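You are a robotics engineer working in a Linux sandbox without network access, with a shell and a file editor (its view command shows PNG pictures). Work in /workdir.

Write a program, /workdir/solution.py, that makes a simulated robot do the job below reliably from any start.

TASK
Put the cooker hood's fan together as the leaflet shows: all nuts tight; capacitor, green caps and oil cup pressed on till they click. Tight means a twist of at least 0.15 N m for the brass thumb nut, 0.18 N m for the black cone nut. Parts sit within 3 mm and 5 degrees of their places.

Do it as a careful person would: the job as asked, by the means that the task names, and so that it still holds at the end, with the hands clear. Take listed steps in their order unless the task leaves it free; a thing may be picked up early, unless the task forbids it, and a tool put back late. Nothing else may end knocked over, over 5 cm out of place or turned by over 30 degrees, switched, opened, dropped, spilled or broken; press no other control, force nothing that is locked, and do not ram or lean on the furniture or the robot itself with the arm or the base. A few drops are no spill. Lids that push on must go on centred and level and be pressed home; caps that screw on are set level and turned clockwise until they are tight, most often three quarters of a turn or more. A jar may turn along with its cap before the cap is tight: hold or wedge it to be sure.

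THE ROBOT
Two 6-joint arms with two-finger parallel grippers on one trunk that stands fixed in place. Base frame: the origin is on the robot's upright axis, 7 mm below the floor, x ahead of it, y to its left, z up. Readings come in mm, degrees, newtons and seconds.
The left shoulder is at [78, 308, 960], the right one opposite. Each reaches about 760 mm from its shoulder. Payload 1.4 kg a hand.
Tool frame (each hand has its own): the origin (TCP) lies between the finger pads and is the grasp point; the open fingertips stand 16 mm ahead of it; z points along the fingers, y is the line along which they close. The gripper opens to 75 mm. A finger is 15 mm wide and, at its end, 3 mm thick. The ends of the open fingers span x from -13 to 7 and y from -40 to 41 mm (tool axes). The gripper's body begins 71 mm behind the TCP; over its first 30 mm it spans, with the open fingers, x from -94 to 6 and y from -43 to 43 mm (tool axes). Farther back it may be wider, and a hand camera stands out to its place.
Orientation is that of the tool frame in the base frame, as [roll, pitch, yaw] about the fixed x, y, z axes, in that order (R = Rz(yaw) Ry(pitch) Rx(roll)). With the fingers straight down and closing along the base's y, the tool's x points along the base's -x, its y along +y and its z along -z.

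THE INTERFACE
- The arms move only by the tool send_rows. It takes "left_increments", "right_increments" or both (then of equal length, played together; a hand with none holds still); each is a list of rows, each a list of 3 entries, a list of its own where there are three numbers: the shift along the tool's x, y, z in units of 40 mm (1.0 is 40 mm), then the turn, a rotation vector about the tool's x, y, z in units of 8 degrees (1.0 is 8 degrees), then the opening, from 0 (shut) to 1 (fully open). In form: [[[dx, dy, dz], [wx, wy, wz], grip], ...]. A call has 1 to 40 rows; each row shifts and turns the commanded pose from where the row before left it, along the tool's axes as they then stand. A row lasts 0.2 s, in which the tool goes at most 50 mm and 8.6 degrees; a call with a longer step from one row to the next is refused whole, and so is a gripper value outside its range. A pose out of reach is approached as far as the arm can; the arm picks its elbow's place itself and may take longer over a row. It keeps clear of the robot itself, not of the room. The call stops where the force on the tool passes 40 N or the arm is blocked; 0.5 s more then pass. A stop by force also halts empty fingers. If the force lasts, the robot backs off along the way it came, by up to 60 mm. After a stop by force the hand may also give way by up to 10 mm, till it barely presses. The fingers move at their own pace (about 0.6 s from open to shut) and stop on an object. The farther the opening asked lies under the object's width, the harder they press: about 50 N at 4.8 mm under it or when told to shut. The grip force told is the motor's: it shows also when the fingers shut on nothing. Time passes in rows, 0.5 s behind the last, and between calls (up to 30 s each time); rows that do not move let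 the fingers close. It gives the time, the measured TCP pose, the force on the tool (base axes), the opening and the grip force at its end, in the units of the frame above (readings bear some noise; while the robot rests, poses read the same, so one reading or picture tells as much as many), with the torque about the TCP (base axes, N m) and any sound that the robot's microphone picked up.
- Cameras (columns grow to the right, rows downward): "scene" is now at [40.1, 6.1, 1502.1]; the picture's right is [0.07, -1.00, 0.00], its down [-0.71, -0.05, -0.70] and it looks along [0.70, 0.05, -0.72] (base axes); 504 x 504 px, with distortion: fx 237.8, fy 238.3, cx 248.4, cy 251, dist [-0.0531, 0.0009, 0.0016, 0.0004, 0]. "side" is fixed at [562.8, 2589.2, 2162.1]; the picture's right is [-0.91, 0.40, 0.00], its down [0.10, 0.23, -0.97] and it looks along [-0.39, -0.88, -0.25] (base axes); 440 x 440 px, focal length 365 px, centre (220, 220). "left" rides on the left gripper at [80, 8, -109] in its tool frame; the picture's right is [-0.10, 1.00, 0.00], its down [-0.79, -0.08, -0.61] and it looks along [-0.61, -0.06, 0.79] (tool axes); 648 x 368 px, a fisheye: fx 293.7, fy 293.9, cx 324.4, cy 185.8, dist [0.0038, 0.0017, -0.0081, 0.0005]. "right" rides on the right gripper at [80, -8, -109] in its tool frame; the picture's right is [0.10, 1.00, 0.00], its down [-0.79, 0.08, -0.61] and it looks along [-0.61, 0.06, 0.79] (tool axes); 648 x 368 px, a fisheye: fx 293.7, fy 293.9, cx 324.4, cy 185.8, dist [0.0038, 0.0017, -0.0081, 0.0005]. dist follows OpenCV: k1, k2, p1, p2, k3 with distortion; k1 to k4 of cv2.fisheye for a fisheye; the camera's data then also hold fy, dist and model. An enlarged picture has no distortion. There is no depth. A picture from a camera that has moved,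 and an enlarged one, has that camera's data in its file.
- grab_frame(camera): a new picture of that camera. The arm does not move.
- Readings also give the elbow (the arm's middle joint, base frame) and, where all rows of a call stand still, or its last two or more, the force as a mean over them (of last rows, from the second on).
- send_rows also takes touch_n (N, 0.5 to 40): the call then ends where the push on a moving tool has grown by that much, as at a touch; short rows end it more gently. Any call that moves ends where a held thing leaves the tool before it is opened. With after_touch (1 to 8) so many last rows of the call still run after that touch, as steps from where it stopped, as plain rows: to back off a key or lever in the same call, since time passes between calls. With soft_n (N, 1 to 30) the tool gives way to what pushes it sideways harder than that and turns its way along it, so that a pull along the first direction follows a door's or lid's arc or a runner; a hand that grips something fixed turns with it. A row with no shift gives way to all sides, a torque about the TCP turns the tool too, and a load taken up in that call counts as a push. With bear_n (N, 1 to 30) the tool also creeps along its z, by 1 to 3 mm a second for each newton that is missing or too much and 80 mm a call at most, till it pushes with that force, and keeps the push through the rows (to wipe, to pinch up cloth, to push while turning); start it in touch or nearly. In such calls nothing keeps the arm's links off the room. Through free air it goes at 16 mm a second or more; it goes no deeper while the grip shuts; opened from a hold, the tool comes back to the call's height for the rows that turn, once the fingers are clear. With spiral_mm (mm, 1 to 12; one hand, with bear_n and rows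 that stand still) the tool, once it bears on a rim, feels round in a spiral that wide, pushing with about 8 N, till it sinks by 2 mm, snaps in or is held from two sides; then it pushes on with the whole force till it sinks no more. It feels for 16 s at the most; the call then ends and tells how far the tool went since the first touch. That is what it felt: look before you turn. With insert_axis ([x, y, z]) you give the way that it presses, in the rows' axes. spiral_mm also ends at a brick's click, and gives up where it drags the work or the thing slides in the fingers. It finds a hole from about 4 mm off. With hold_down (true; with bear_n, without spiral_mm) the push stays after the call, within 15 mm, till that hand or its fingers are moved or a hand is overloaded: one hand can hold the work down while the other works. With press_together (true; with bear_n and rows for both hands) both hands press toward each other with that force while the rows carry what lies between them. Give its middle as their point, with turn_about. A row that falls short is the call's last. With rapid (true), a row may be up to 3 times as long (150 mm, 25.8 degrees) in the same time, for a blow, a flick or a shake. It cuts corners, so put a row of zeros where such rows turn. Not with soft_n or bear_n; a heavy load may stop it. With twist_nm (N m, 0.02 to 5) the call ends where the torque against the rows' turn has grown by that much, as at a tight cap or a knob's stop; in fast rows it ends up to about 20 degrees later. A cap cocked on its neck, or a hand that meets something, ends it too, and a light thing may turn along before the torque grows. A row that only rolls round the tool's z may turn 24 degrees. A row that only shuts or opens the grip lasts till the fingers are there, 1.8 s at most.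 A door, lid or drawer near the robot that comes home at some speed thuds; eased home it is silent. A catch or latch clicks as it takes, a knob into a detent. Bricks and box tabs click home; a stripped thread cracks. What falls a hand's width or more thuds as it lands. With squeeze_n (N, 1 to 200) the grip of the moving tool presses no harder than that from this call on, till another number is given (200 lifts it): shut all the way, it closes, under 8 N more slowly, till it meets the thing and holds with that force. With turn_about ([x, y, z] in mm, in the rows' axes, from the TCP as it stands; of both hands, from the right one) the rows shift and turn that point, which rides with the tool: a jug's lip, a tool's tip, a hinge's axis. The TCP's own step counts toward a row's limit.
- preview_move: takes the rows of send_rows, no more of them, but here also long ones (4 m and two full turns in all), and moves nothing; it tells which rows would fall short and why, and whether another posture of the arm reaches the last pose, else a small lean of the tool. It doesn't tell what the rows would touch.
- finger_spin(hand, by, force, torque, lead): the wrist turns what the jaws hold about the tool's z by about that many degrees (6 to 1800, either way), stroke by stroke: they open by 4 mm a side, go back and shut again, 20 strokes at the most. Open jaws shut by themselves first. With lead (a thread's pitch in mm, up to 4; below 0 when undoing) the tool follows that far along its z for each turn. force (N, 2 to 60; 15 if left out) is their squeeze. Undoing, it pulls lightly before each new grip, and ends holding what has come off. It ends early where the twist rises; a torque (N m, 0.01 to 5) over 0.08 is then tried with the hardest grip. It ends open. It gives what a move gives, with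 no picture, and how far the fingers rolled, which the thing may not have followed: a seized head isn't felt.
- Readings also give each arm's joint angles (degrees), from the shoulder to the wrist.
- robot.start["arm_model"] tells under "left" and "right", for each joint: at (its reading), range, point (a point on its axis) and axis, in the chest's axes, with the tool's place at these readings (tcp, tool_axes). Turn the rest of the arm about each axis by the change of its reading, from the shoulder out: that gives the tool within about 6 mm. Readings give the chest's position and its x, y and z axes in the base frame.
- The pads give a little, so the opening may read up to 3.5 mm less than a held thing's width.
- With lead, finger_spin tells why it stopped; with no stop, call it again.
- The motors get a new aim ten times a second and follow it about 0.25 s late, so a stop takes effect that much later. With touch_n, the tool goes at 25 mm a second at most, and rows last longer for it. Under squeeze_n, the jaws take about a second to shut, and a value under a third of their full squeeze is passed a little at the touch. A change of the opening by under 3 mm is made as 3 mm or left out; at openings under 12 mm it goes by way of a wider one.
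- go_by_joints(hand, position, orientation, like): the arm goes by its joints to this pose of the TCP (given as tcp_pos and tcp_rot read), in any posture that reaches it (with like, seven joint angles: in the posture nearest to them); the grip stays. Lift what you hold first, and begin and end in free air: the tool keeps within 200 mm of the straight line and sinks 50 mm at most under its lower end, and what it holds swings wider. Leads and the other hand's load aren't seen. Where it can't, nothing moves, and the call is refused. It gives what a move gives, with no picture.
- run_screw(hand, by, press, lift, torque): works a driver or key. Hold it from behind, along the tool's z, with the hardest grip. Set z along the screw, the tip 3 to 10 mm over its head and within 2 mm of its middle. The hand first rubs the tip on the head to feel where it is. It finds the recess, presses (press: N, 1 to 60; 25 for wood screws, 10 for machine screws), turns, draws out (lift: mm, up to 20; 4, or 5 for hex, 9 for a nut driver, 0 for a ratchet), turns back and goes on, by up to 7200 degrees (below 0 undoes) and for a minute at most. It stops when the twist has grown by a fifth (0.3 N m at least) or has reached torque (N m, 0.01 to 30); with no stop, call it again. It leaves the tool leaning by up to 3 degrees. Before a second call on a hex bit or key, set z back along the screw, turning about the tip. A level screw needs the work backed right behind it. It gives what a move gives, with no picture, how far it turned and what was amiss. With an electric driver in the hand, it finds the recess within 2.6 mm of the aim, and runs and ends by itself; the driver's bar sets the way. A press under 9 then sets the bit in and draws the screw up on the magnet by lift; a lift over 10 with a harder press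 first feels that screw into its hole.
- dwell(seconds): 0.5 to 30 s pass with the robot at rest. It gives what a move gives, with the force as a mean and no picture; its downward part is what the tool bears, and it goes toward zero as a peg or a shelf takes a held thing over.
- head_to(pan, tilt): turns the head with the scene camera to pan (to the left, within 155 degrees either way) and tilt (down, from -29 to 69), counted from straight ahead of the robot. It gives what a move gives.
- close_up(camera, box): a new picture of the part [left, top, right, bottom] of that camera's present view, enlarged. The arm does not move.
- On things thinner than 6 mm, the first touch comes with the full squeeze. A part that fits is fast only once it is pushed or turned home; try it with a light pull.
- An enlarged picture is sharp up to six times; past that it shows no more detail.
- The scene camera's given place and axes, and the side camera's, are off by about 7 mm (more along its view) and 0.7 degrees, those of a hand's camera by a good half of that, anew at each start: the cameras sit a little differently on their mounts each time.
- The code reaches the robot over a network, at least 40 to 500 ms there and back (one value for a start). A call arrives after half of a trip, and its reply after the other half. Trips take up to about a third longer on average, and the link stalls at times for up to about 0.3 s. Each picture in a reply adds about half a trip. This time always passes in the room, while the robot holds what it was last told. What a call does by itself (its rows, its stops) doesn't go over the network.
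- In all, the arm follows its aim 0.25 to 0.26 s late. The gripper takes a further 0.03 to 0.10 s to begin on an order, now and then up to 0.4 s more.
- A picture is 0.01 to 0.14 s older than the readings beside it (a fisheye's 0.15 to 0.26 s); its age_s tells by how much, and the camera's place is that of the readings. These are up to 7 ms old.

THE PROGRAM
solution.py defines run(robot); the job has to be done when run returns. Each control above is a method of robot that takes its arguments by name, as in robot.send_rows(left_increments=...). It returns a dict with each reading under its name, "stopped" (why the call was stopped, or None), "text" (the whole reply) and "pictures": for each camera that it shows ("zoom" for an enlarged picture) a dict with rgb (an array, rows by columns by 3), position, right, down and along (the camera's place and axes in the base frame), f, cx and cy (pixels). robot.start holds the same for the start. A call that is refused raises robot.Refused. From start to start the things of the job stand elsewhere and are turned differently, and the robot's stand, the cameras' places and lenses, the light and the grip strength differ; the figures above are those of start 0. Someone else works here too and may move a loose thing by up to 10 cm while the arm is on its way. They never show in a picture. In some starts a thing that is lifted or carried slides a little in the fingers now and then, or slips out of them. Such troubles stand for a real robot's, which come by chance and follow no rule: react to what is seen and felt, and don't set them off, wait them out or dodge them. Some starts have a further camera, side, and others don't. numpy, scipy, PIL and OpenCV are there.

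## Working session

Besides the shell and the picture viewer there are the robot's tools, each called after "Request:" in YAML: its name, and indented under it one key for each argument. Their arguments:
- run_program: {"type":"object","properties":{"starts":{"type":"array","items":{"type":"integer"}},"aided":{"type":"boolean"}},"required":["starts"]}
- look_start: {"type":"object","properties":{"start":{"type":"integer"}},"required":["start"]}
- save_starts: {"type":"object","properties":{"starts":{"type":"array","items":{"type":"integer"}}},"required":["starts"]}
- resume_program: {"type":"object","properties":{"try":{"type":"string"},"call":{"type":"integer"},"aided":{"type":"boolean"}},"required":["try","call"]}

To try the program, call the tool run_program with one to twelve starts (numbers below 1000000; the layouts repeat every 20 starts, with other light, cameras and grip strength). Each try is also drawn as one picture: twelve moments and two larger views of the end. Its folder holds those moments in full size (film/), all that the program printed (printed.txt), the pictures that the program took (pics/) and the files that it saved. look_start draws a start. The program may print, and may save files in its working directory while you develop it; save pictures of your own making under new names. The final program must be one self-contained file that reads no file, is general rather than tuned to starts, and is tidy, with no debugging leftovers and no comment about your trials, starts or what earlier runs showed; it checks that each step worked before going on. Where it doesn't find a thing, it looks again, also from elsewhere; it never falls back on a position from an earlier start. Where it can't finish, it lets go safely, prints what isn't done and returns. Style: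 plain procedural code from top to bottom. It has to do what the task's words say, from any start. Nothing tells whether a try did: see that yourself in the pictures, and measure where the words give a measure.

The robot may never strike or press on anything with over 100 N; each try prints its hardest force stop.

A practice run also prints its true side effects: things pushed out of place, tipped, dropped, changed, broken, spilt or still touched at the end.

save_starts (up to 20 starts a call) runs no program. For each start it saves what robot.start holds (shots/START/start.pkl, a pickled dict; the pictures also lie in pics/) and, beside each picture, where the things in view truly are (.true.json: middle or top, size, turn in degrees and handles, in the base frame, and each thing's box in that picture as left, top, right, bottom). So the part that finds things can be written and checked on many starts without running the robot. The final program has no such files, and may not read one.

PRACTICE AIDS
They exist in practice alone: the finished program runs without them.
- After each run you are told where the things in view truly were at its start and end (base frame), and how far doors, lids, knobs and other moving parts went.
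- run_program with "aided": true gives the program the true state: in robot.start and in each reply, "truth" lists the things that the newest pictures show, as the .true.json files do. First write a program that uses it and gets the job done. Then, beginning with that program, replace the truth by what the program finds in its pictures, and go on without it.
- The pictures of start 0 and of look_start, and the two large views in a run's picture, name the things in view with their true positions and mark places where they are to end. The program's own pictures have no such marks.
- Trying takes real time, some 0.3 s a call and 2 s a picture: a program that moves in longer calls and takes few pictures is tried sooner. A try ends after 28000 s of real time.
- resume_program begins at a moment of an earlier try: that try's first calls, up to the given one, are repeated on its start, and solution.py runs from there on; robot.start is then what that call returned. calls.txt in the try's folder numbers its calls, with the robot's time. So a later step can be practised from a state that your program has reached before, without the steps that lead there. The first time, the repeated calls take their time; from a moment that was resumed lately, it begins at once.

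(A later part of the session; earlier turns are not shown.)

```bash
cd /workdir && cat src/m7_find.py
```

```text
# ------------------------------------------------------------ finding parts

# For each kind: how many there are, its colour, and the height and radius of its coloured patch.
LOOKS = {'housing': (1, 'slate', 100, 78), 'motor': (1, 'blue', 20, 26), 'impeller': (1, 'grey', 15, 62),
         'grease guard': (1, 'grey', 14, 52), 'oil cup': (1, 'brown', 15, 23), 'capacitor': (1, 'grey', 9, 18),
         'cone nut': (1, 'black', 13, 14), 'spacer': (1, 'white', 8, 9), 'thumb nut': (3, 'brass', 11, 11),
         'rubber mount': (3, 'red', 7, 10), 'green cap': (3, 'green', 9, 8)}
BIG_KINDS = ('housing', 'motor', 'impeller', 'grease guard')
YAW_PERIOD = {'housing': 360, 'motor': 120, 'capacitor': 180}    # all other parts are round
TUBE_BORES = {'rubber mount': 3.5, 'spacer': 4.4}     # their two ends differ by a countersink alone


def share_of(views, colour, *heights):
    """For each cell of the grid, the share of the views that see this colour there."""
    total, weights = 0, 1e-7
    for view in views:
        eye, image = view['camera'][:3, 3], likeness(view, colour)
        nearness = 1 / (np.square(GRID[:, :1, 0] - eye[0]) + np.square(GRID[:1, :, 1] - eye[1]) + 200 ** 2)
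        total += nearness * np.min([from_above(view, image, height) for height in heights], axis=0)
        weights += nearness * from_above(view, view['free'][::2, ::2], heights[0])
    return total / weights


def span_of(values, least):
    """The range that these coordinates of a filled rectangle cover."""
    edges = np.arange(values.min() - 4, values.max() + 5)
    counts = np.convolve(np.histogram(values, edges)[0], np.ones(3), 'same')
    full = np.flatnonzero(counts > least * np.percentile(counts, 80))
    return edges[full[0]] + 0.5, edges[full[-1]] + 0.5


def map_table(views):
    """Finds the mats, the table's near edge and the foot of the leaflet."""
    table = WORLD['table']
    cells = np.dstack([GRID, np.full(GRID.shape[:2], table)])
    wood = share_of(views, 'wood', table)
    patches = []
    for colour in ('yellow', 'orange'):
        mask = share_of(views, colour, table + MAT_HEIGHT, table + 3) > 0.15 + 0.5 * wood
        mask = cv2.morphologyEx(np.uint8(mask), cv2.MORPH_OPEN, disc(2))
        _, labels, stats, _ = cv2.connectedComponentsWithStats(mask)
        if len(stats) < 2:
            raise RuntimeError('the %s mat was not found' % colour)
        patches.append(cells[labels == 1 + stats[1:, cv2.CC_STAT_AREA].argmax()])
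    yaw = (cv2.minAreaRect(np.vstack(patches)[:, :2].astype(np.float32))[2] + 45) % 90 - 45
    bench = pose(rot_z(yaw), WORLD['plate']['pose'][:3, 3])
    spans = np.array([[span_of(values, 0.23) for values in apply(invert(bench), patch).T[:2]] for patch in patches])
    WORLD['mats'] = [(bench @ pose(np.eye(3), np.r_[span.mean(axis=1), 0]), np.r_[np.ptp(span, axis=1) / 2, MAT_HEIGHT])
                     for span in spans]
    right, left = spans[:, 1].min(), spans[:, 1].max()
    depth, across, _ = apply(invert(bench), cells[wood > 0.35]).T
    edge = span_of(depth[(depth < 0) & (np.abs(across) < 140)], 0.4)[0]
    depth, across, _ = apply(invert(bench), cells[share_of(views, 'grey', table) > 0.35]).T
    feet = [np.percentile(np.r_[depth[(depth > 160) & (np.abs(across - y) < 20)], 330], 3) for y in (-80, 0, 80)]
    foot = np.polyfit((-80, 0, 80), feet, 1)
    ends = span_of(np.r_[across[(np.abs(depth - np.polyval(foot, across) - 35) < 20) & (np.abs(across) < 260)], 0], 0.5)
    leaflet = [(np.polyval(foot, y) + 0.2 * z, y, z) for y in np.linspace(*ends, 24) for z in range(0, 280, 15)]
    sides = [(x, y, z) for x in range(-300, 300, 20) for y in (left + 240, right - 270) for z in range(0, 100, 20)]
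    WORLD.update(bench=bench, edge=edge, right=right, left=left, foot=foot, leaflet=np.mean(ends),
                 walls=apply(bench, leaflet + sides))
    note('table', yaw, spans.ravel(), WORLD['mats'][0][1], WORLD['mats'][1][1], edge, foot, np.array(ends))  #DEV


def on_bench(point, inset):
    """Whether a point lies in the working area, by this much."""
    depth, across, _ = apply(invert(WORLD['bench']), point)
    far = np.polyval(WORLD['foot'], across) + (-22 if abs(across - WORLD['leaflet']) < 260 else 70)
    return (WORLD['edge'] + inset < depth < far - inset
            and WORLD['right'] - 170 + inset < across < WORLD['left'] + 170 - inset)


def levels_near(point, radius):
    """The heights of the table, the mats or the plate within a radius of a point."""
    points = point + radius * np.vstack([circle(2, 1), np.zeros(3)])
    heights = np.zeros(len(points))
    for frame, corner in slabs():
        heights[(np.abs(apply(invert(frame), points)) < corner)[:, :2].all(axis=1)] = corner[2]
    return WORLD['table'] + np.unique(heights)


def resting_turns(kind, leaning):
    """The ways in which a part may stand or lie, and also lean if it is at a mat's edge."""
    if kind in BIG_KINDS:
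        yaws = [rot_z(yaw) for yaw in range(0, YAW_PERIOD.get(kind, 1), 6)]
        return yaws + [rot_z(yaw) @ rot_x(tilt) @ rot_z(-yaw)
                       for tilt, step in ((6, 45), (11, 20)) for yaw in range(0, 360, step) if leaning]
    if kind == 'capacitor':
        tilts = [(0, 0), (90, 0)] + [(72, 0), (108, 0), (90, 18), (90, -18)] * leaning
        return [rot_z(yaw) @ rot_y(pitch) @ rot_x(roll) for yaw in range(0, 180, 10) for roll, pitch in tilts]
    rings = [(0, 360), (90, 22.5), (180, 360)] + [(14, 60), (28, 45), (152, 45), (166, 60)] * leaning
    return [rot_z(yaw) @ rot_x(tilt) for tilt, step in rings for yaw in np.arange(0, 360, step)
            if tilt < 90 or kind not in TUBE_BORES or tilt + yaw / 180 < 91]


def resting_height(kind, turn):
    """How high a part's middle is over what it rests on."""
    return -((SHAPES[kind]['skin'] - SHAPES[kind]['centre']) @ turn[2]).min()


def has_its_colour(view, kind, frame, blockers):
    """Whether enough of a part would show at this pose, and the picture has its colour there."""
    shape = SHAPES[kind]
    points = apply(frame, 0.2 * shape['centre'] + 0.8 * shape['skin'])
    shown = ~is_hidden(view, points, blockers)
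    columns, rows = (project(view, points[shown]) // 2).astype(int).T
    return shown.mean() > 0.3 and likeness(view, LOOKS[kind][1])[rows, columns].mean() > 0.04


def with_neck_tried(view, kind, found, blockers):
    """A lying thumb nut's head fits either way round, so this tries its neck on the other side too."""
    if kind != 'thumb nut' or abs(found['pose'][2, 2]) > 0.7:
        return found
    frame = found['pose'] @ turned_about(np.eye(4), 12.5 * UP, rot_x(180))
    other = fit(view, model_of(kind), frame, spread(1.5, 1.5, 1, 3, 3, 8), blockers, frame, (7, 4, 2.5, 1.5, 1))
    return max(found, other, key=lambda item: item['support'])


def locate(view, kind, middle, sway, blockers):
    """Finds how a part lies whose middle is within some sway mm of this point."""
    model, centre, eye = model_of(kind), SHAPES[kind]['centre'], view['camera'][:3, 3]
    size = SHAPES[kind]['size'] * view['focal'] / length(middle - eye)
    widths = [width for width in (7, 5, 3.5, 2.5, 1.7, 1.2, 1) if width < max(2, size / 12)]
    levels = levels_near(middle, SHAPES[kind]['size'] + sway)
    tilt_play = 4 if kind in BIG_KINDS else 12
    cases = [(level, False, spread(sway, sway, 1, 0.6, 0.6, 12)) for level in levels]
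    cases.append((levels[0], True, spread(sway, sway, 3, tilt_play, tilt_play, 12)))
    fits = []
    for level, leaning, doubt in cases:
        guesses = []
        for turn in resting_turns(kind, leaning):
            point = eye + (middle - eye) * (level + resting_height(kind, turn) - eye[2]) / (middle - eye)[2]
            guesses.append(align(view, model, pose(turn, point - turn @ centre), doubt, blockers))
        for guess, _ in sorted(guesses, key=lambda guess: -guess[1])[:4]:
            found = fit(view, model, guess, doubt, blockers, guess, widths)
            beneath = levels_near(apply(found['pose'], centre), SHAPES[kind]['girth'] + 3 if leaning else 2)
            likely = len(beneath) > 1 if leaning else level in beneath
            fits.append((found['support'] * (0.92 if leaning else 1) * (1 if likely else 0.7), found))
    found = with_neck_tried(view, kind, max(fits, key=lambda item: item[0])[1], blockers)
    others = []
    if kind == 'housing':       # one lug may have been taken for another
        frames = [found['pose'] @ pose(rot_z(a - b)) for a, b in itertools.permutations(POST_ANGLES, 2)]
        others = [fit(view, model, frame, found['doubt'] + spread(1, 1, 1, 0.5, 0.5, 3), blockers, frame, widths)
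                  for frame in frames + [found['pose']]]
    elif kind in BIG_KINDS and found['score'] < 0.66:       # or one ring for another
        turns = [rot_z(yaw) @ rot_x(tilt) @ rot_z(-yaw) for tilt in (4, 9) for yaw in range(0, 360, 45)]
        others = [fit(view, model, turned_about(found['pose'], apply(found['pose'], centre), turn),
                      spread(3, 3, 3, 4, 4, 4), blockers, widths=widths) for turn in turns]
    elif kind in ('oil cup', 'green cap'):      # or the chamfered end for the open one
        away = unit((middle - eye) * (1, 1, 0))
        frames = [shifted(found['pose'] @ turned_about(np.eye(4), centre, rot_x(flip)), step * away)
                  for flip in (0, 180) for step in (-3, -1.5, 0, 1.5, 3)]
        others = [fit(view, model, frame, spread(2, 2, 1.5, 0.3, 0.3, 1), blockers, frame, widths) for frame in frames]
    return max([found] + others, key=lambda other: other['support'])


def clear_views(views, point, radius, blockers):
    """The views that show a ball in space best, the nearest first."""
    ball = point + radius * np.vstack([np.eye(3), -np.eye(3)[:2], np.zeros(3)])
    return sorted([view for view in views if is_free(view, project(view, ball)).sum() > 2],
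                  key=lambda view: length(point - view['camera'][:3, 3]) + 150 * is_hidden(view, ball, blockers).sum())


def is_on_motor_arm(point, part):
    return (part['kind'] == 'motor'
            and np.hypot(*(apply(pose_of(part), SHAPES['motor']['skin']) - point).T[:2]).min() < 9.5)


def is_taken(point):
    """Whether a known part lies there."""
    if point[2] > WORLD['table'] + 60 and levels_near(point, 2)[-1] > WORLD['table'] + 60:
        return not 16 < length((point - middle_of(WORLD['plate']))[:2]) < 56
    return any(length((point - middle_of(part))[:2]) < LOOKS[part['kind']][3] + 4 or is_on_motor_arm(point, part)
               for part in things(WORLD['plate']))


def candidates(views, kind):
    """Places where a patch of this kind's colour and size shows, the clearest first."""
    _, colour, height, radius = LOOKS[kind]
    kernels = [disc(round(radius * scale / GRID_STEP)) for scale in (1, 1.8)]
    least = 0.025 if kind == 'oil cup' else 0.07        # the ground shows through the cup
    places = []
    for level in WORLD['table'] + np.array([6] + [IMPELLER_SLAB[2]] * (kind == 'cone nut') * len(fitted('impeller'))):
        share = share_of(views, colour, level + height).astype(np.float32)
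        inner, outer = [cv2.filter2D(share, -1, kernel / kernel.sum()) for kernel in kernels]
        evidence = inner - (1.2 if colour == 'grey' else 1) * outer
        peaks = evidence >= np.maximum(cv2.dilate(evidence, np.ones((radius + 1,) * 2, np.uint8)), least)
        for strength, cell in zip(evidence[peaks], GRID[peaks]):
            point = np.r_[cell, level + height]
            if on_bench(point, 0) and abs(levels_near(point, 2)[-1] - level) < 10 and not is_taken(point):
                places.append((strength, point))
    return sorted(places, key=lambda place: -place[0])


def examine(views, kind, point):
    """Fits a part at a candidate's place in the best view, and scores it in the next ones too."""
    blockers = [(SHAPES[thing['kind']], pose_of(thing)) for thing in things() if thing['kind'] in BIG_KINDS]
    views = clear_views(views, point, LOOKS[kind][3], blockers)[:3]
    if not views:
        return None, 0.0
    middle = np.r_[point[:2], WORLD['table'] + 8 + SHAPES[kind]['centre'][2]] if kind in BIG_KINDS else point
    sway = 3 + LOOKS[kind][3] / 6
    found = locate(views[0], kind, middle, sway, blockers)
    if kind in BIG_KINDS and found['score'] < 0.6:
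        middle = apply(locate(views[0], kind, middle, 2.2 * sway, blockers)['pose'], SHAPES[kind]['centre'])
        found = max(found, locate(views[0], kind, middle, sway / 2, blockers), key=lambda other: other['support'])
    scores = [found['score']]
    coloured = has_its_colour(views[0], kind, found['pose'], blockers)
    for view in views[1:]:
        found = fit(view, model_of(kind), found['pose'], found['doubt'] + spread(1.5, 1.5, 1.5, 1, 1, 1), blockers,
                    widths=(2.5, 1.5, 1))
        scores.append(found['score'])
    for view in views:
        view.pop('gradients', None)
    DEV['examined'] = views[-1], scores  #DEV
    return {'kind': kind, 'pose': found['pose']}, coloured * np.mean(scores)


def least_score(kind):
    """The share of a part's edges that must show for it to count as seen."""
    return {'thumb nut': 0.41, 'cone nut': 0.45, 'spacer': 0.62}.get(kind, 0.5) - 0.04 * min(WORLD['slack'], 1.5)


def find_parts(views, kind):
    """Adds the parts of a kind that are not yet known and that these views show."""
    missing = LOOKS[kind][0] - sum(part['kind'] == kind for part in WORLD['parts'])
    if not missing:
        return
    finds = []
    for rank, (strength, point) in enumerate(candidates(views, kind)[:missing + 7]):
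        if rank > missing + 1 and sum(worth > 0.95 for worth, _ in finds) >= missing:
            break
        part, score = examine(views, kind, point)
        note('candidate', kind, point.round(), strength, score, part and tilt_of(part['pose']))  #DEV
        if score > least_score(kind) - 0.05 and score + strength > 0.6:
            finds.append((score + strength, part))
    for _, part in sorted(finds, key=lambda find: -find[0]):
        if missing and not is_taken(part['pose'][:3, 3]):
            WORLD['parts'].append(part)
            missing -= 1


def survey(roll):
    """Pictures of the table from high above, with the wrists rolled sideways by this much."""
    plate, views = WORLD['plate']['pose'][:3, 3], []
    for hand in ('right', 'left'):
        if not park():
            raise RuntimeError('an arm has no clear way back')
        aside = (400, plate[1] + SIDE[hand] * 500, 0)
        ends = [-SIDE[hand] * heading(point - shoulder(hand)) for point in (plate, aside)]
        for reach, count in (((-25, 112, 82), 3), ((10, 75, 82), 4), ((38, 44, 82), 4)):
            for slew in np.linspace(*ends, count):
                swing_to(hand, [slew + 0.8 * roll, *reach, 90 + roll, 0])
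                views.append(take_view(hand, (FISHEYE_CENTRE[0], 0), 150))
            ends.reverse()
    return views


def take_stock(views):
    for kind in LOOKS:
        find_parts(views, kind)


def go_and_look(hand, point, distance, *but, face=UP):
    """Brings the hand's camera to a clear view of a point, from about this far and not edge-on to a face."""
    points, blockers = obstacles(), blockers_for(hand, *but)

    def cost(q):
        line = apply(tool_at(hand, q), CAMERA_MOUNT[hand][:3, 3]) - point
        return (length(line) + 300 * hidden_share(hand, tool_at(hand, q), point, 12, blockers)
                + 150 * (abs(unit(line) @ face) < 0.32) + 2 * abs(angle_between(line, UP) - 38) + 0.3 * abs(q[5]))

    options = [q for q in viewpoints(hand, point, distance, distance + 170, 40)
               if clearance(hand, tool_at(hand, q), 75, points) > 24]
    return any(travel(hand, q) for q in sorted(options, key=cost)[:3])


def read_label(view, frame):
    """Turns a capacitor's frame so that its top is the end that the print lies nearer to, if the print shows."""
    slant = unit(apply(invert(frame), view['camera'][:3, 3]) - SHAPES['capacitor']['centre'])[1]
    if abs(slant) < 0.22:
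        return frame
    x, z = np.meshgrid(*[np.arange(-14.5, 14.6, 0.25)] * 2)
    pixels = project(view, apply(frame, np.dstack([x, np.full(x.shape, 9 * np.sign(slant)), z + 17])))
    image = cv2.remap(view['rgb'].mean(axis=2), pixels.astype(np.float32), None, cv2.INTER_LINEAR)
    ink = cv2.morphologyEx(cv2.GaussianBlur(image, (0, 0), 1.5), cv2.MORPH_TOPHAT, disc(9))
    ink = ink >= 0.5 * np.percentile(ink, 97)
    offset = np.array([x[ink].mean(), z[ink].mean()])
    note('label', offset, ink.mean())  #DEV
    quarter = round(math.degrees(math.atan2(*offset)) / 90)
    return frame @ turned_about(np.eye(4), SHAPES['capacitor']['centre'], rot_y(90 * quarter))


def read_ends(view, part, frame):
    """Turns a tube's frame so that its foot is the countersunk end, going by this look and the earlier ones."""
    centre = SHAPES[part['kind']]['centre']
    evidence = part.get('evidence', 0.01) * frame[:3, 2] @ part['pose'][:3, 2]
    slant = unit(apply(invert(frame), view['camera'][:3, 3]) - centre)[2]
    radii = TUBE_BORES[part['kind']] + np.array([[0.55], [1.8], [2.55]])
    pixels = project(view, apply(frame, circle(10, 1)[:, None] * radii + (1 + np.sign(slant)) * centre))
    pixels = pixels[is_free(view, pixels).all(axis=1)].astype(np.float32)
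    if len(pixels) > 30 and abs(slant) > 0.18:
        image = np.log(cv2.GaussianBlur(view['rgb'].mean(axis=2), (0, 0), 1.2) + 8)
        inner, outer = np.abs(np.diff(cv2.remap(image, pixels, None, cv2.INTER_LINEAR))).mean(axis=0)
        evidence -= np.sign(slant) * (inner - outer - 0.12)
        note('ends', inner, outer, slant, evidence); DEV['ends'] = inner, outer, slant  #DEV
    part['evidence'] = abs(evidence)
    return frame if evidence >= 0 else frame @ turned_about(np.eye(4), centre, rot_x(180))


def inspect(part):
    """Takes a close look at how a loose part lies, and tells whether it is still there."""
    kind, middle = part['kind'], middle_of(part)
    size = SHAPES[kind]['size']
    hands = sorted(SIDE, key=lambda hand: reach_to(hand, part))
    face = part['pose'][:3, 1] if kind == 'capacitor' else UP
    hand = next((hand for hand in hands if go_and_look(hand, middle, 150 + 1.5 * size, part, face=face)), hands[0])
    view, blockers = photograph(hand, middle, 1.1 * size + 22), blockers_for(hand, part)
    found = locate(view, kind, middle, 5, blockers)
    if kind == 'capacitor':
        frame, doubt = read_label(view, found['pose']), found['doubt'] + spread(1, 1, 0.5, 1, 1, 1)
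        found = fit(view, model_of(kind), frame, doubt, blockers, frame, (7, 4, 2, 1))
    note('inspect', kind, hand, view['n'], found['score'], tilt_of(found['pose']), middle_of({'kind': kind, 'pose': found['pose']}) - middle)  #DEV
    show(view, 'inspect %.2f' % found['score'], (model_of(kind), found['pose'], blockers))  #DEV
    if found['score'] > least_score(kind) and has_its_colour(view, kind, found['pose'], blockers):
        part['pose'] = read_ends(view, part, found['pose']) if kind in TUBE_BORES else found['pose']
        part['doubt'] = found['doubt']
        return True
    WORLD['surprise'] = middle
    look_again(hand, part)
    return False


def look_again(hand, part):
    """Forgets where a part was, and looks for it round that place."""
    kind, middle = part['kind'], middle_of(part)
    size, views = SHAPES[kind]['size'], []
    WORLD['parts'] = [other for other in WORLD['parts'] if other is not part]
    known = len(loose(kind))
    for offsets in ([(0, -50), (0, 0), (0, 50)], [(-80, 50), (-80, -50), (80, -50), (80, 50)]):
        for offset in offsets:
            point = np.r_[middle[:2] + offset, WORLD['table']]
            go_and_look(hand, point, 320 + size / 2)
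            views.append(photograph(hand, point, 180 + size))
        take_stock(views)
        if len(loose(kind)) > known:
            break


def review():
    """After a hand has met or seen something unexpected, checks that the big parts near it are where they were."""
    point = WORLD['surprise']
    for kind in BIG_KINDS:
        for part in loose(kind):
            if point is not None and length((middle_of(part) - point)[:2]) < SHAPES[kind]['girth'] + 200:
                inspect(part)
    WORLD['surprise'] = None
```

```bash
cd /workdir && cat src/m8b_seat.py
```

```text
# ------------------------------------------------------------- seating a part

# The leaflet's steps: the kind, its places on the plate, its height over the table
# when it is home, and its height when it first meets what it goes on.
STEPS = {'capacitor': ([(89.7, -85)], 12, 22.5), 'rubber mount': (STUDS, 12, 37.6), 'motor': ([AXIS], 24, 37.6),
         'thumb nut': (STUDS, 28, 37.6), 'spacer': ([AXIS], 58, 97), 'impeller': ([AXIS], 70, 97),
         'cone nut': ([AXIS], 88, 97), 'housing': ([AXIS], 12, 26.6), 'green cap': (POSTS, 120.7, 131.6),
         'grease guard': ([AXIS], 125.7, 134), 'oil cup': ([AXIS], 153.3, 167.7)}
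CLICKING = ('capacitor', 'green cap', 'oil cup')
SCREWED = {'thumb nut': 0.15, 'cone nut': 0.18}      # the twist, in N m, that counts as tight
FIRST_TWIST = rot_z(-15)
CENTRED_ON = {'spacer': 'motor', 'impeller': 'motor', 'cone nut': 'motor', 'grease guard': 'housing',
              'oil cup': 'grease guard'}
MATING_RING = {'motor': (62, 0), 'housing': (100, 105), 'grease guard': (49, 0)}    # radius and height


def fitted(kind=None):
    return [part for part in things() if 'seat' in part and kind in (None, part['kind'])]


def loose(kind=None):
    return [part for part in things(WORLD['plate']) if 'seat' not in part and kind in (None, part['kind'])]


def home_of(kind, place):
    """A part's place in the plate's frame."""
    if kind in CENTRED_ON:
        place = fitted(CENTRED_ON[kind])[0]['seat'][:2, 3]
    return pose(np.eye(3), (*place, STEPS[kind][1]))


def over(seat, height):
    """The pose above a seat at this height over the table."""
    return WORLD['plate']['pose'] @ pose(seat[:3, :3], (*seat[:2, 3], height))


def approach_height(kind, seat):
    """The height at which a part clears all that stands round its place."""
    standing = np.vstack([apply(part.get('seat', np.eye(4)), SHAPES[part['kind']]['skin'])
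                          for part in [WORLD['plate']] + fitted()])
    near = np.hypot(*(standing - seat[:3, 3]).T[:2]) < SHAPES[kind]['girth'] + 8
    return standing[near, 2].max() + 16


def placings(hand, kind, home):
    """The cost and the azimuth on the plate of the best way to seat a part in each class of grasp."""
    top = approach_height(kind, home)
    frames = [over(home, height) for height in np.linspace(home[2, 3], top, 3 + int((top - home[2, 3]) / 45))]
    if kind in SCREWED:
        frames.append(over(home @ pose(FIRST_TWIST), home[2, 3] + 6))
    points, blockers = obstacles(near=frames[1][:3, 3] + 60 * UP), blockers_for(hand, *loose())
    entry = over(home, STEPS[kind][2])
    best = {}
    for grasp in grasps_of(kind, UPRIGHT_TILTS):
        azimuth, tilt, side = grasp
        grip = grasp_pose(kind, grasp)
        cost = posture_cost(hand, [frame @ grip for frame in frames], open_width(kind, grasp) - 3, points, 1.5)
        if cost is not None:
            cost += abs(tilt - 12) * (1 if kind in CLICKING else 0.5)
            if kind not in BIG_KINDS:
                cost += 50 * hidden_share(hand, entry @ grip, entry[:3, 3], 6, blockers) + 25 * (tilt > 45)
            key = azimuth % YAW_PERIOD.get(kind, 15), tilt, side
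            best[key] = min(best.get(key, (math.inf,)), (cost, azimuth))
    return best


def best_transfer(part, frame, ways):
    """The best hand and grasp with which a part goes from frame straight to its seat, or None."""
    options = []
    for hand in SIDE:
        for cost, grasp in picks(hand, part, frame, {key[1] for key in ways[hand]}):
            key = grasp[0] % YAW_PERIOD.get(part['kind'], 15), *grasp[1:]
            if key in ways[hand]:
                options.append((cost + ways[hand][key][0], hand, grasp, ways[hand][key][1] - grasp[0]))
    return min(options, default=None)


def sight_assembly(hand, view, doubt, *but):
    """Measures where the plate, with all that is on it, lies as this hand sees it."""
    plate = WORLD['plate']
    parts = [part for part in fitted() if part['home'] and all(part is not other for other in but)]
    model = model_of('plate') + [(SHAPES[part['kind']], part['seat']) for part in parts]
    blockers = blockers_for(hand, plate, *parts)
    found = fit(view, model, plate['pose'], doubt, blockers, widths=(5, 3, 2, 1.3, 1))
    note('assembly', view['n'], found['score'], difference(found['pose'], plate['pose']))  #DEV
    DEV['assembly'] = (model, found['pose'], blockers)  #DEV
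    if found['score'] > 0.35:
        plate['pose'], plate['doubt'] = found['pose'], found['doubt']
    return found['score'] > 0.35


def level_plate():
    frame = WORLD['plate']['pose']
    WORLD['plate']['pose'] = pose(rot_z(heading(frame[:3, 0])), (*frame[:2, 3], WORLD['table']))


def sight_widely(hand, *but):
    """A first, wide look at the assembly from a new posture."""
    level_plate()
    top = max([part['seat'][2, 3] for part in fitted()], default=0)
    behind_housing = (ARM[hand]['part'] or {}).get('kind') == 'housing'
    view = photograph(hand, apply(WORLD['plate']['pose'], (10 + 0.6 * top) * UP), 400 if behind_housing else 200)
    seen = sight_assembly(hand, view, spread(2, 2, 1, 0.3, 0.3, 0.5), *but)
    show(view, 'wide', DEV['assembly'])  #DEV
    return seen


def sight_joint(hand, sway=0.4):
    """Looks closely at the held part and at its place together. Such a look tells little of the distance."""
    view, depth = photograph_load(hand), np.r_[0.95 * sway * unit(sight_line(hand)), 0, 0, 0]
    sight_assembly(hand, view, WORLD['plate']['doubt'] + spread(*[sway] * 3, *[sway / 6] * 3) - np.outer(depth, depth))
    sight_load(hand, view)
    show(view, 'joint', DEV['assembly'], (model_of(ARM[hand]['part']['kind']), tool_now(hand) @ ARM[hand]['hold']))  #DEV


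def misfit(hand, seat):
    """The shift that takes the held part's holes to the tips that go into them, and the turn."""
    kind = ARM[hand]['part']['kind']
    ring = pose(np.eye(3), MATING_RING.get(kind, (0, 0))[1] * UP)
    here, goal = tool_now(hand) @ ARM[hand]['hold'] @ ring, over(seat, STEPS[kind][2]) @ ring
    error = difference(goal, here)
    if kind not in YAW_PERIOD:
        error[3:] = vector_of(swing(here[:3, 2], goal[:3, 2]))
    return error


def mating_point(hand):
    """The middle of the held part's holes, in the tool's frame."""
    return apply(ARM[hand]['hold'], MATING_RING.get(ARM[hand]['part']['kind'], (0, 0))[1] * UP)


def shift_load(hand, step, speed=6):
    tool = tool_now(hand)
    turned = turned_about(tool, apply(tool, mating_point(hand)), rotation_of(step[3:]))
    return glide(hand, shifted(turned, step[:3]), speed)


def aiming_step(hand, seat, offset):
    """By how much a turn of the shoulder joint alone would miss the place, and the joint step that mends it."""
    kind = ARM[hand]['part']['kind']
    radius = MATING_RING.get(kind, (20,))[0]
    error = misfit(hand, seat)
    gap, hover = -error[2], 2.5 + radius * math.radians(length(error[3:5]) + tilt_of(seat))
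    arc = jacobian(hand, ARM[hand]['q'], mating_point(hand))[:3, 1]
    error[:3] -= arc * error[2] / arc[2] - offset
    yaw_lever = radius * (kind in YAW_PERIOD)
    step = correction(hand, error, mating_point(hand), yaw_lever)
    step[1] += (hover - gap) / arc[2]
    step[1] *= not -1.8 < step[1] * arc[2] < 1
    return math.hypot(*error[:2], yaw_lever * math.radians(error[5]), max(0, gap - hover - 2.5)), step


def line_up(hand, seat, offset):
    """Nudges the held part till it hovers in line with its place, as the camera confirms."""
    for look in range(4):
        for _ in range(9):
            miss, step = aiming_step(hand, seat, offset)
            if miss < 0.3 + 0.1 * look:
                break
            nudge(hand, np.clip(step, -2.5, 2.5))
        if look == 0:
            sight_widely(hand)
        sight_joint(hand)
        note('lined up', look, aiming_step(hand, seat, offset)[0], misfit(hand, seat))  #DEV
        if aiming_step(hand, seat, offset)[0] < 0.45 + 0.1 * look:
            break


def land(hand, seat, depth):
    """Lowers the part with the shoulder joint alone, so that the other joints keep their aim."""
    arm = ARM[hand]
    rest, shoulder_joint = at_rest(hand, arm['q']), np.eye(6)[1]
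    turn = (misfit(hand, seat)[2] - depth) / jacobian(hand, arm['q'], mating_point(hand))[2, 1] + 0.8
    send(hand, [rest + shoulder_joint * (drag(hand, arm['q'])[1] + turn * t) for t in np.linspace(0, 1, 8)])


def hover_over(hand, seat, offset):
    """Brings the held part square over its place, first sideways and then down; tells whether it got there."""
    sight_joint(hand)
    if pivot_of(hand) > 28:
        return False
    for _ in range(3):
        error = misfit(hand, seat)
        if -error[2] < 36 or length(error[:2]) < 3 and length(error[3:5]) < 2:
            break
        shift_load(hand, error * (1, 1, 0, 1, 1, 1))
        sight_joint(hand, 0.8)
    for hover in (30, 8, 8):
        error = misfit(hand, seat)
        if -error[2] > hover + 6 or hover == 8 and (length(error[3:5]) > 1.2 or length(error[:2]) > 4):
            shift_load(hand, error + np.r_[hover * UP + offset, 0, 0, 0], 10)
            if -misfit(hand, seat)[2] > hover + 20:
                note('HELD UP', misfit(hand, seat))  #DEV
                return False
            if -error[2] > hover + 15:
                sight_widely(hand)
    sight_joint(hand, 0.8)
    if not is_holding(hand) or length(misfit(hand, seat)[3:5]) > 6:
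        return False
    line_up(hand, seat, offset)
    return True


def sight_line(hand):
    """The line from the camera to the held part, along which its place is least sure, for each level mm."""
    line = apply(tool_now(hand), mating_point(hand)) - camera_now(hand)[:3, 3]
    return line / length(line[:2])


def slip_on(hand, seat, offset):
    """Lands the held part on its stud, shaft or rim, and tells whether it went on. Rubber needs a wiggle."""
    if not hover_over(hand, seat, offset):
        return False
    land(hand, seat, 5)
    sight_joint(hand, 1.2)
    rubber = ARM[hand]['part']['kind'] == 'rubber mount'
    if rubber and misfit(hand, seat)[2] < 6.5:
        note('WIGGLE', misfit(hand, seat))  #DEV
        push(hand, *[rot_z(angle) @ (2.5, 0, -3.5) for angle in (0, 90, 180, 270)], -4 * UP)
        sight_joint(hand, 1.2)
    error = misfit(hand, seat)
    note('LANDED', ARM[hand]['part']['kind'], DEV['n'], error, ARM[hand]['force'])  #DEV
    depth, play = (5.8, 4) if rubber else (2.5, 2.8)
    return error[2] > depth and length(error[:2]) < play and length(error[3:5]) < 10


def start_nut(hand, seat, offset):
    """Lands a nut a little short of its thread and slides it on, so that it drops; tells whether it landed."""
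    away = sight_line(hand) * (1, 1, 0)
    if not hover_over(hand, seat, offset - 0.5 * away):
        return False
    land(hand, seat, 2)
    push(hand, 2.2 * away - 2 * UP, -2 * UP)
    sight_joint(hand, 1.2)
    note('LANDED', ARM[hand]['part']['kind'], DEV['n'], misfit(hand, seat), ARM[hand]['force'])  #DEV
    return True


def has_caught(hand, seat):
    """Gives a landed nut a first twist, and tells whether it then resists a light pull."""
    tool, centred = tool_now(hand), length(misfit(hand, seat)[:2]) < 5
    bear_along(hand, turned_about(tool, apply(tool, mating_point(hand)), FIRST_TWIST), -2 * UP, 6)
    push(hand, 3 * UP)
    note('PULLED', (tool_now(hand) - tool)[:3, 3], ARM[hand]['force'])  #DEV
    moved = (tool_now(hand) - tool)[:3, 3]
    if centred and moved[2] < 6 and length(moved[:2]) < 7:
        return True
    glide(hand, shifted(tool, 8 * UP), 6)
    return False


def wedge_in(hand, seat, offset):
    """Dips a corner of the capacitor into its socket, slides it into the socket's corner and rights it there."""
    axes = over(seat, 0)[:3, :2]
    signs = np.where((shoulder(hand) - over(seat, 0)[:3, 3]) @ axes > 0, 1, -1)
    along, across = (axes * signs).T
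    leaning = seat @ pose(rotation_of((-8 * signs[1], 5 * signs[0], 0)))
    if not hover_over(hand, leaning, offset - 5 * (along + across)):
        return False
    land(hand, leaning, 1)
    push(hand, *[a * along + b * across for a, b in ((2, 2), (3.5, 3.5), (5, 1), (1, 5), (2, 2))])
    sight_joint(hand, 1.2)
    tool, before = tool_now(hand), misfit(hand, seat)
    corner = min(apply(tool @ ARM[hand]['hold'], SHAPES['capacitor']['skin']), key=lambda point: point[2])
    if length(before[:2]) < 4:
        bear_along(hand, turned_about(tool, corner, rotation_of(before[3:])), 1.8 * (along + across) - 2 * UP, 1)
        push(hand, -5 * UP)
        sight_joint(hand, 1.5)
    error = misfit(hand, seat)
    note('LANDED capacitor', DEV['n'], before, error, ARM[hand]['force'])  #DEV
    return error[2] - before[2] > 2.2 and length((error - before)[:2]) < 2


def engage(hand, seat):
    """Gets the held part started on its place. A miss leaves it at a known height, which tells how far off it was."""
    kind, offset = ARM[hand]['part']['kind'], np.zeros(3)
    start = wedge_in if kind == 'capacitor' else start_nut if kind in SCREWED else slip_on
    for attempt in range(6):
        landed = start(hand, seat, offset)
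        if not is_holding(hand) or pivot_of(hand) > 28:
            break
        sunk, line = misfit(hand, seat)[2], sight_line(hand)
        if (landed and has_caught(hand, seat)) if kind in SCREWED else (landed or WORLD['clicked']):
            return True
        if attempt % 2 or kind == 'capacitor' or sunk > 6:
            offset = 0.3 * attempt * rot_z(137 * attempt)[:, 0]
        else:
            offset = np.clip((0.7 * (kind not in SCREWED) - sunk) / line[2], -1.8, 1.8) * line * (1, 1, 0)
        rise(hand, max(misfit(hand, seat)[2] + 6, 1), 6)
    return False


def push_home(hand, seat):
    """Lowers the held part to its seat and presses it down, till it clicks if it is to click."""
    kind = ARM[hand]['part']['kind']
    _, home, entry = STEPS[kind]
    shift_load(hand, misfit(hand, seat) * (0, 0, 1, 1, 1, 0) + np.r_[(home - entry) * UP, 0, 0, 0], 5)
    for force in (8, 14, 20, 26, 31) if kind in CLICKING else (5,):
        push(hand, -force * UP)
        note('bear', force, ARM[hand]['force'], misfit(hand, seat), ARM[hand]['width'])  #DEV
        if WORLD['clicked']:
            break
    relax(hand)


def centre_guard(hand):
    """Lifts the guard by the cup that has clicked onto it and sets it on the plate's axis; returns the cup's seat."""
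    guard = fitted('grease guard')[0]
    guard.update(seat=pose(np.eye(3), STEPS['grease guard'][1] * UP), home=False)
    _, home, entry = STEPS['oil cup']
    seat = pose(np.eye(3), home * UP)
    sight_widely(hand)
    note('CENTRE?', misfit(hand, seat))  #DEV
    if length(misfit(hand, seat)[:2]) > 1.2:
        ARM[hand]['part']['weight'] = guard.get('weight', 1)
        for attempt in range(6):
            error = misfit(hand, seat) * (1, 1, 1, 0, 0, 0) + (0, 0, home + 3 - entry, 0, 0, 0)
            note('CENTRE', error)  #DEV
            if length(error[:2]) < 0.7 + 0.1 * attempt:
                break
            nudge(hand, correction(hand, np.clip(error, -3, 3), mating_point(hand)))
            sight_widely(hand)
        land(hand, seat, entry - home - 2)
        relax(hand)
        sight_widely(hand); note('CENTRED', misfit(hand, seat))  #DEV
    return seat


def sight_seat(hand, part, sway):
    """Measures how a part sits on the assembly, and tells whether it is there at all."""
    kind = part['kind']
    view, blockers = photograph(hand, middle_of(part), 1.1 * SHAPES[kind]['size'] + 20), blockers_for(hand, part)
    sight_assembly(hand, view, WORLD['plate']['doubt'] + spread(*[sway] * 3, *[sway / 5] * 3), part)
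    expected = over(part['goal'], part['seat'][2, 3])
    play, tilt = 0.03 * min(SHAPES[kind]['girth'], 30), 0.7 if kind in SCREWED else 2
    doubt = spread(play, play, 3, tilt, tilt, 1)
    found = fit(view, model_of(kind), expected, doubt, blockers, widths=(7, 4, 2.5, 1.5, 1))
    show(view, 'seat %.2f' % found['score'], DEV['assembly'], (model_of(kind), found['pose'], blockers))  #DEV
    note('SEAT', kind, view['n'], found['score'], (invert(WORLD['plate']['pose']) @ found['pose'])[:3, 3], tilt_of(found['pose']))  #DEV
    if found['score'] > 0.4:
        part['seat'] = invert(WORLD['plate']['pose']) @ found['pose']
    return found['score'] > 0.4


def measure_seat(hand, part):
    return sight_widely(hand, part) and sight_seat(hand, part, 0.1)


def is_centred(part):
    """Whether a part sits straight on its place. The bounds widen to those of the task with each refit."""
    error, leeway = difference(part['seat'], part['goal']), min(part.get('refits', 0), 2)
    return length(error[:2]) < 2.4 + 0.3 * leeway and length(error[3:]) < 4 + 0.5 * leeway


def is_down(part):
    return part['seat'][2, 3] - part['goal'][2, 3] < 1.6 + 0.5 * min(part.get('refits', 0), 2)


def leave_on(hand, seat):
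    """Presses the held part home, unless it is to be screwed, and lets go if it stayed on; tells whether it did."""
    part = ARM[hand]['part']
    if part['kind'] in SCREWED:
        relax(hand)
    else:
        push_home(hand, seat)
        sight_joint(hand, 1.5)
        error = misfit(hand, seat)
        note('PUSHED', error)  #DEV
        on_tip = part['kind'] == 'rubber mount' and error[2] < 9
        if not WORLD['clicked'] and (on_tip or length(error[:2]) > 5 or length(error[3:5]) > 14):
            rise(hand, max(error[2], 0) + 15)
            return False
    if part['kind'] == 'oil cup' and WORLD['clicked']:
        seat = centre_guard(hand)
    let_go(hand, 18 if part['kind'] == 'housing' else 9)
    proud = max((part['pose'] - WORLD['plate']['pose'] @ seat)[2, 3], 0)
    part.update(goal=seat, seat=shifted(seat, proud * UP), home=False)
    rise(hand, 25)
    return True


def put_on(hand, seat):
    """Carries the held part to its seat, puts it on and lets go; tells whether it went on."""
    kind = ARM[hand]['part']['kind']
    height = approach_height(kind, seat)
    WORLD['clicked'] = False
    save_state('held%d' % DEV['calls'])  #DEV
    above = joints_for(hand, over(seat, height) @ invert(ARM[hand]['hold']), -3)
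    if not (travel(hand, above) and is_holding(hand) and sight_widely(hand)):
        return False
    if engage(hand, seat) and leave_on(hand, seat):
        return True
    if is_holding(hand):
        rise(hand, max(height - STEPS[kind][2] + misfit(hand, seat)[2], 1), 8)
    return False
```

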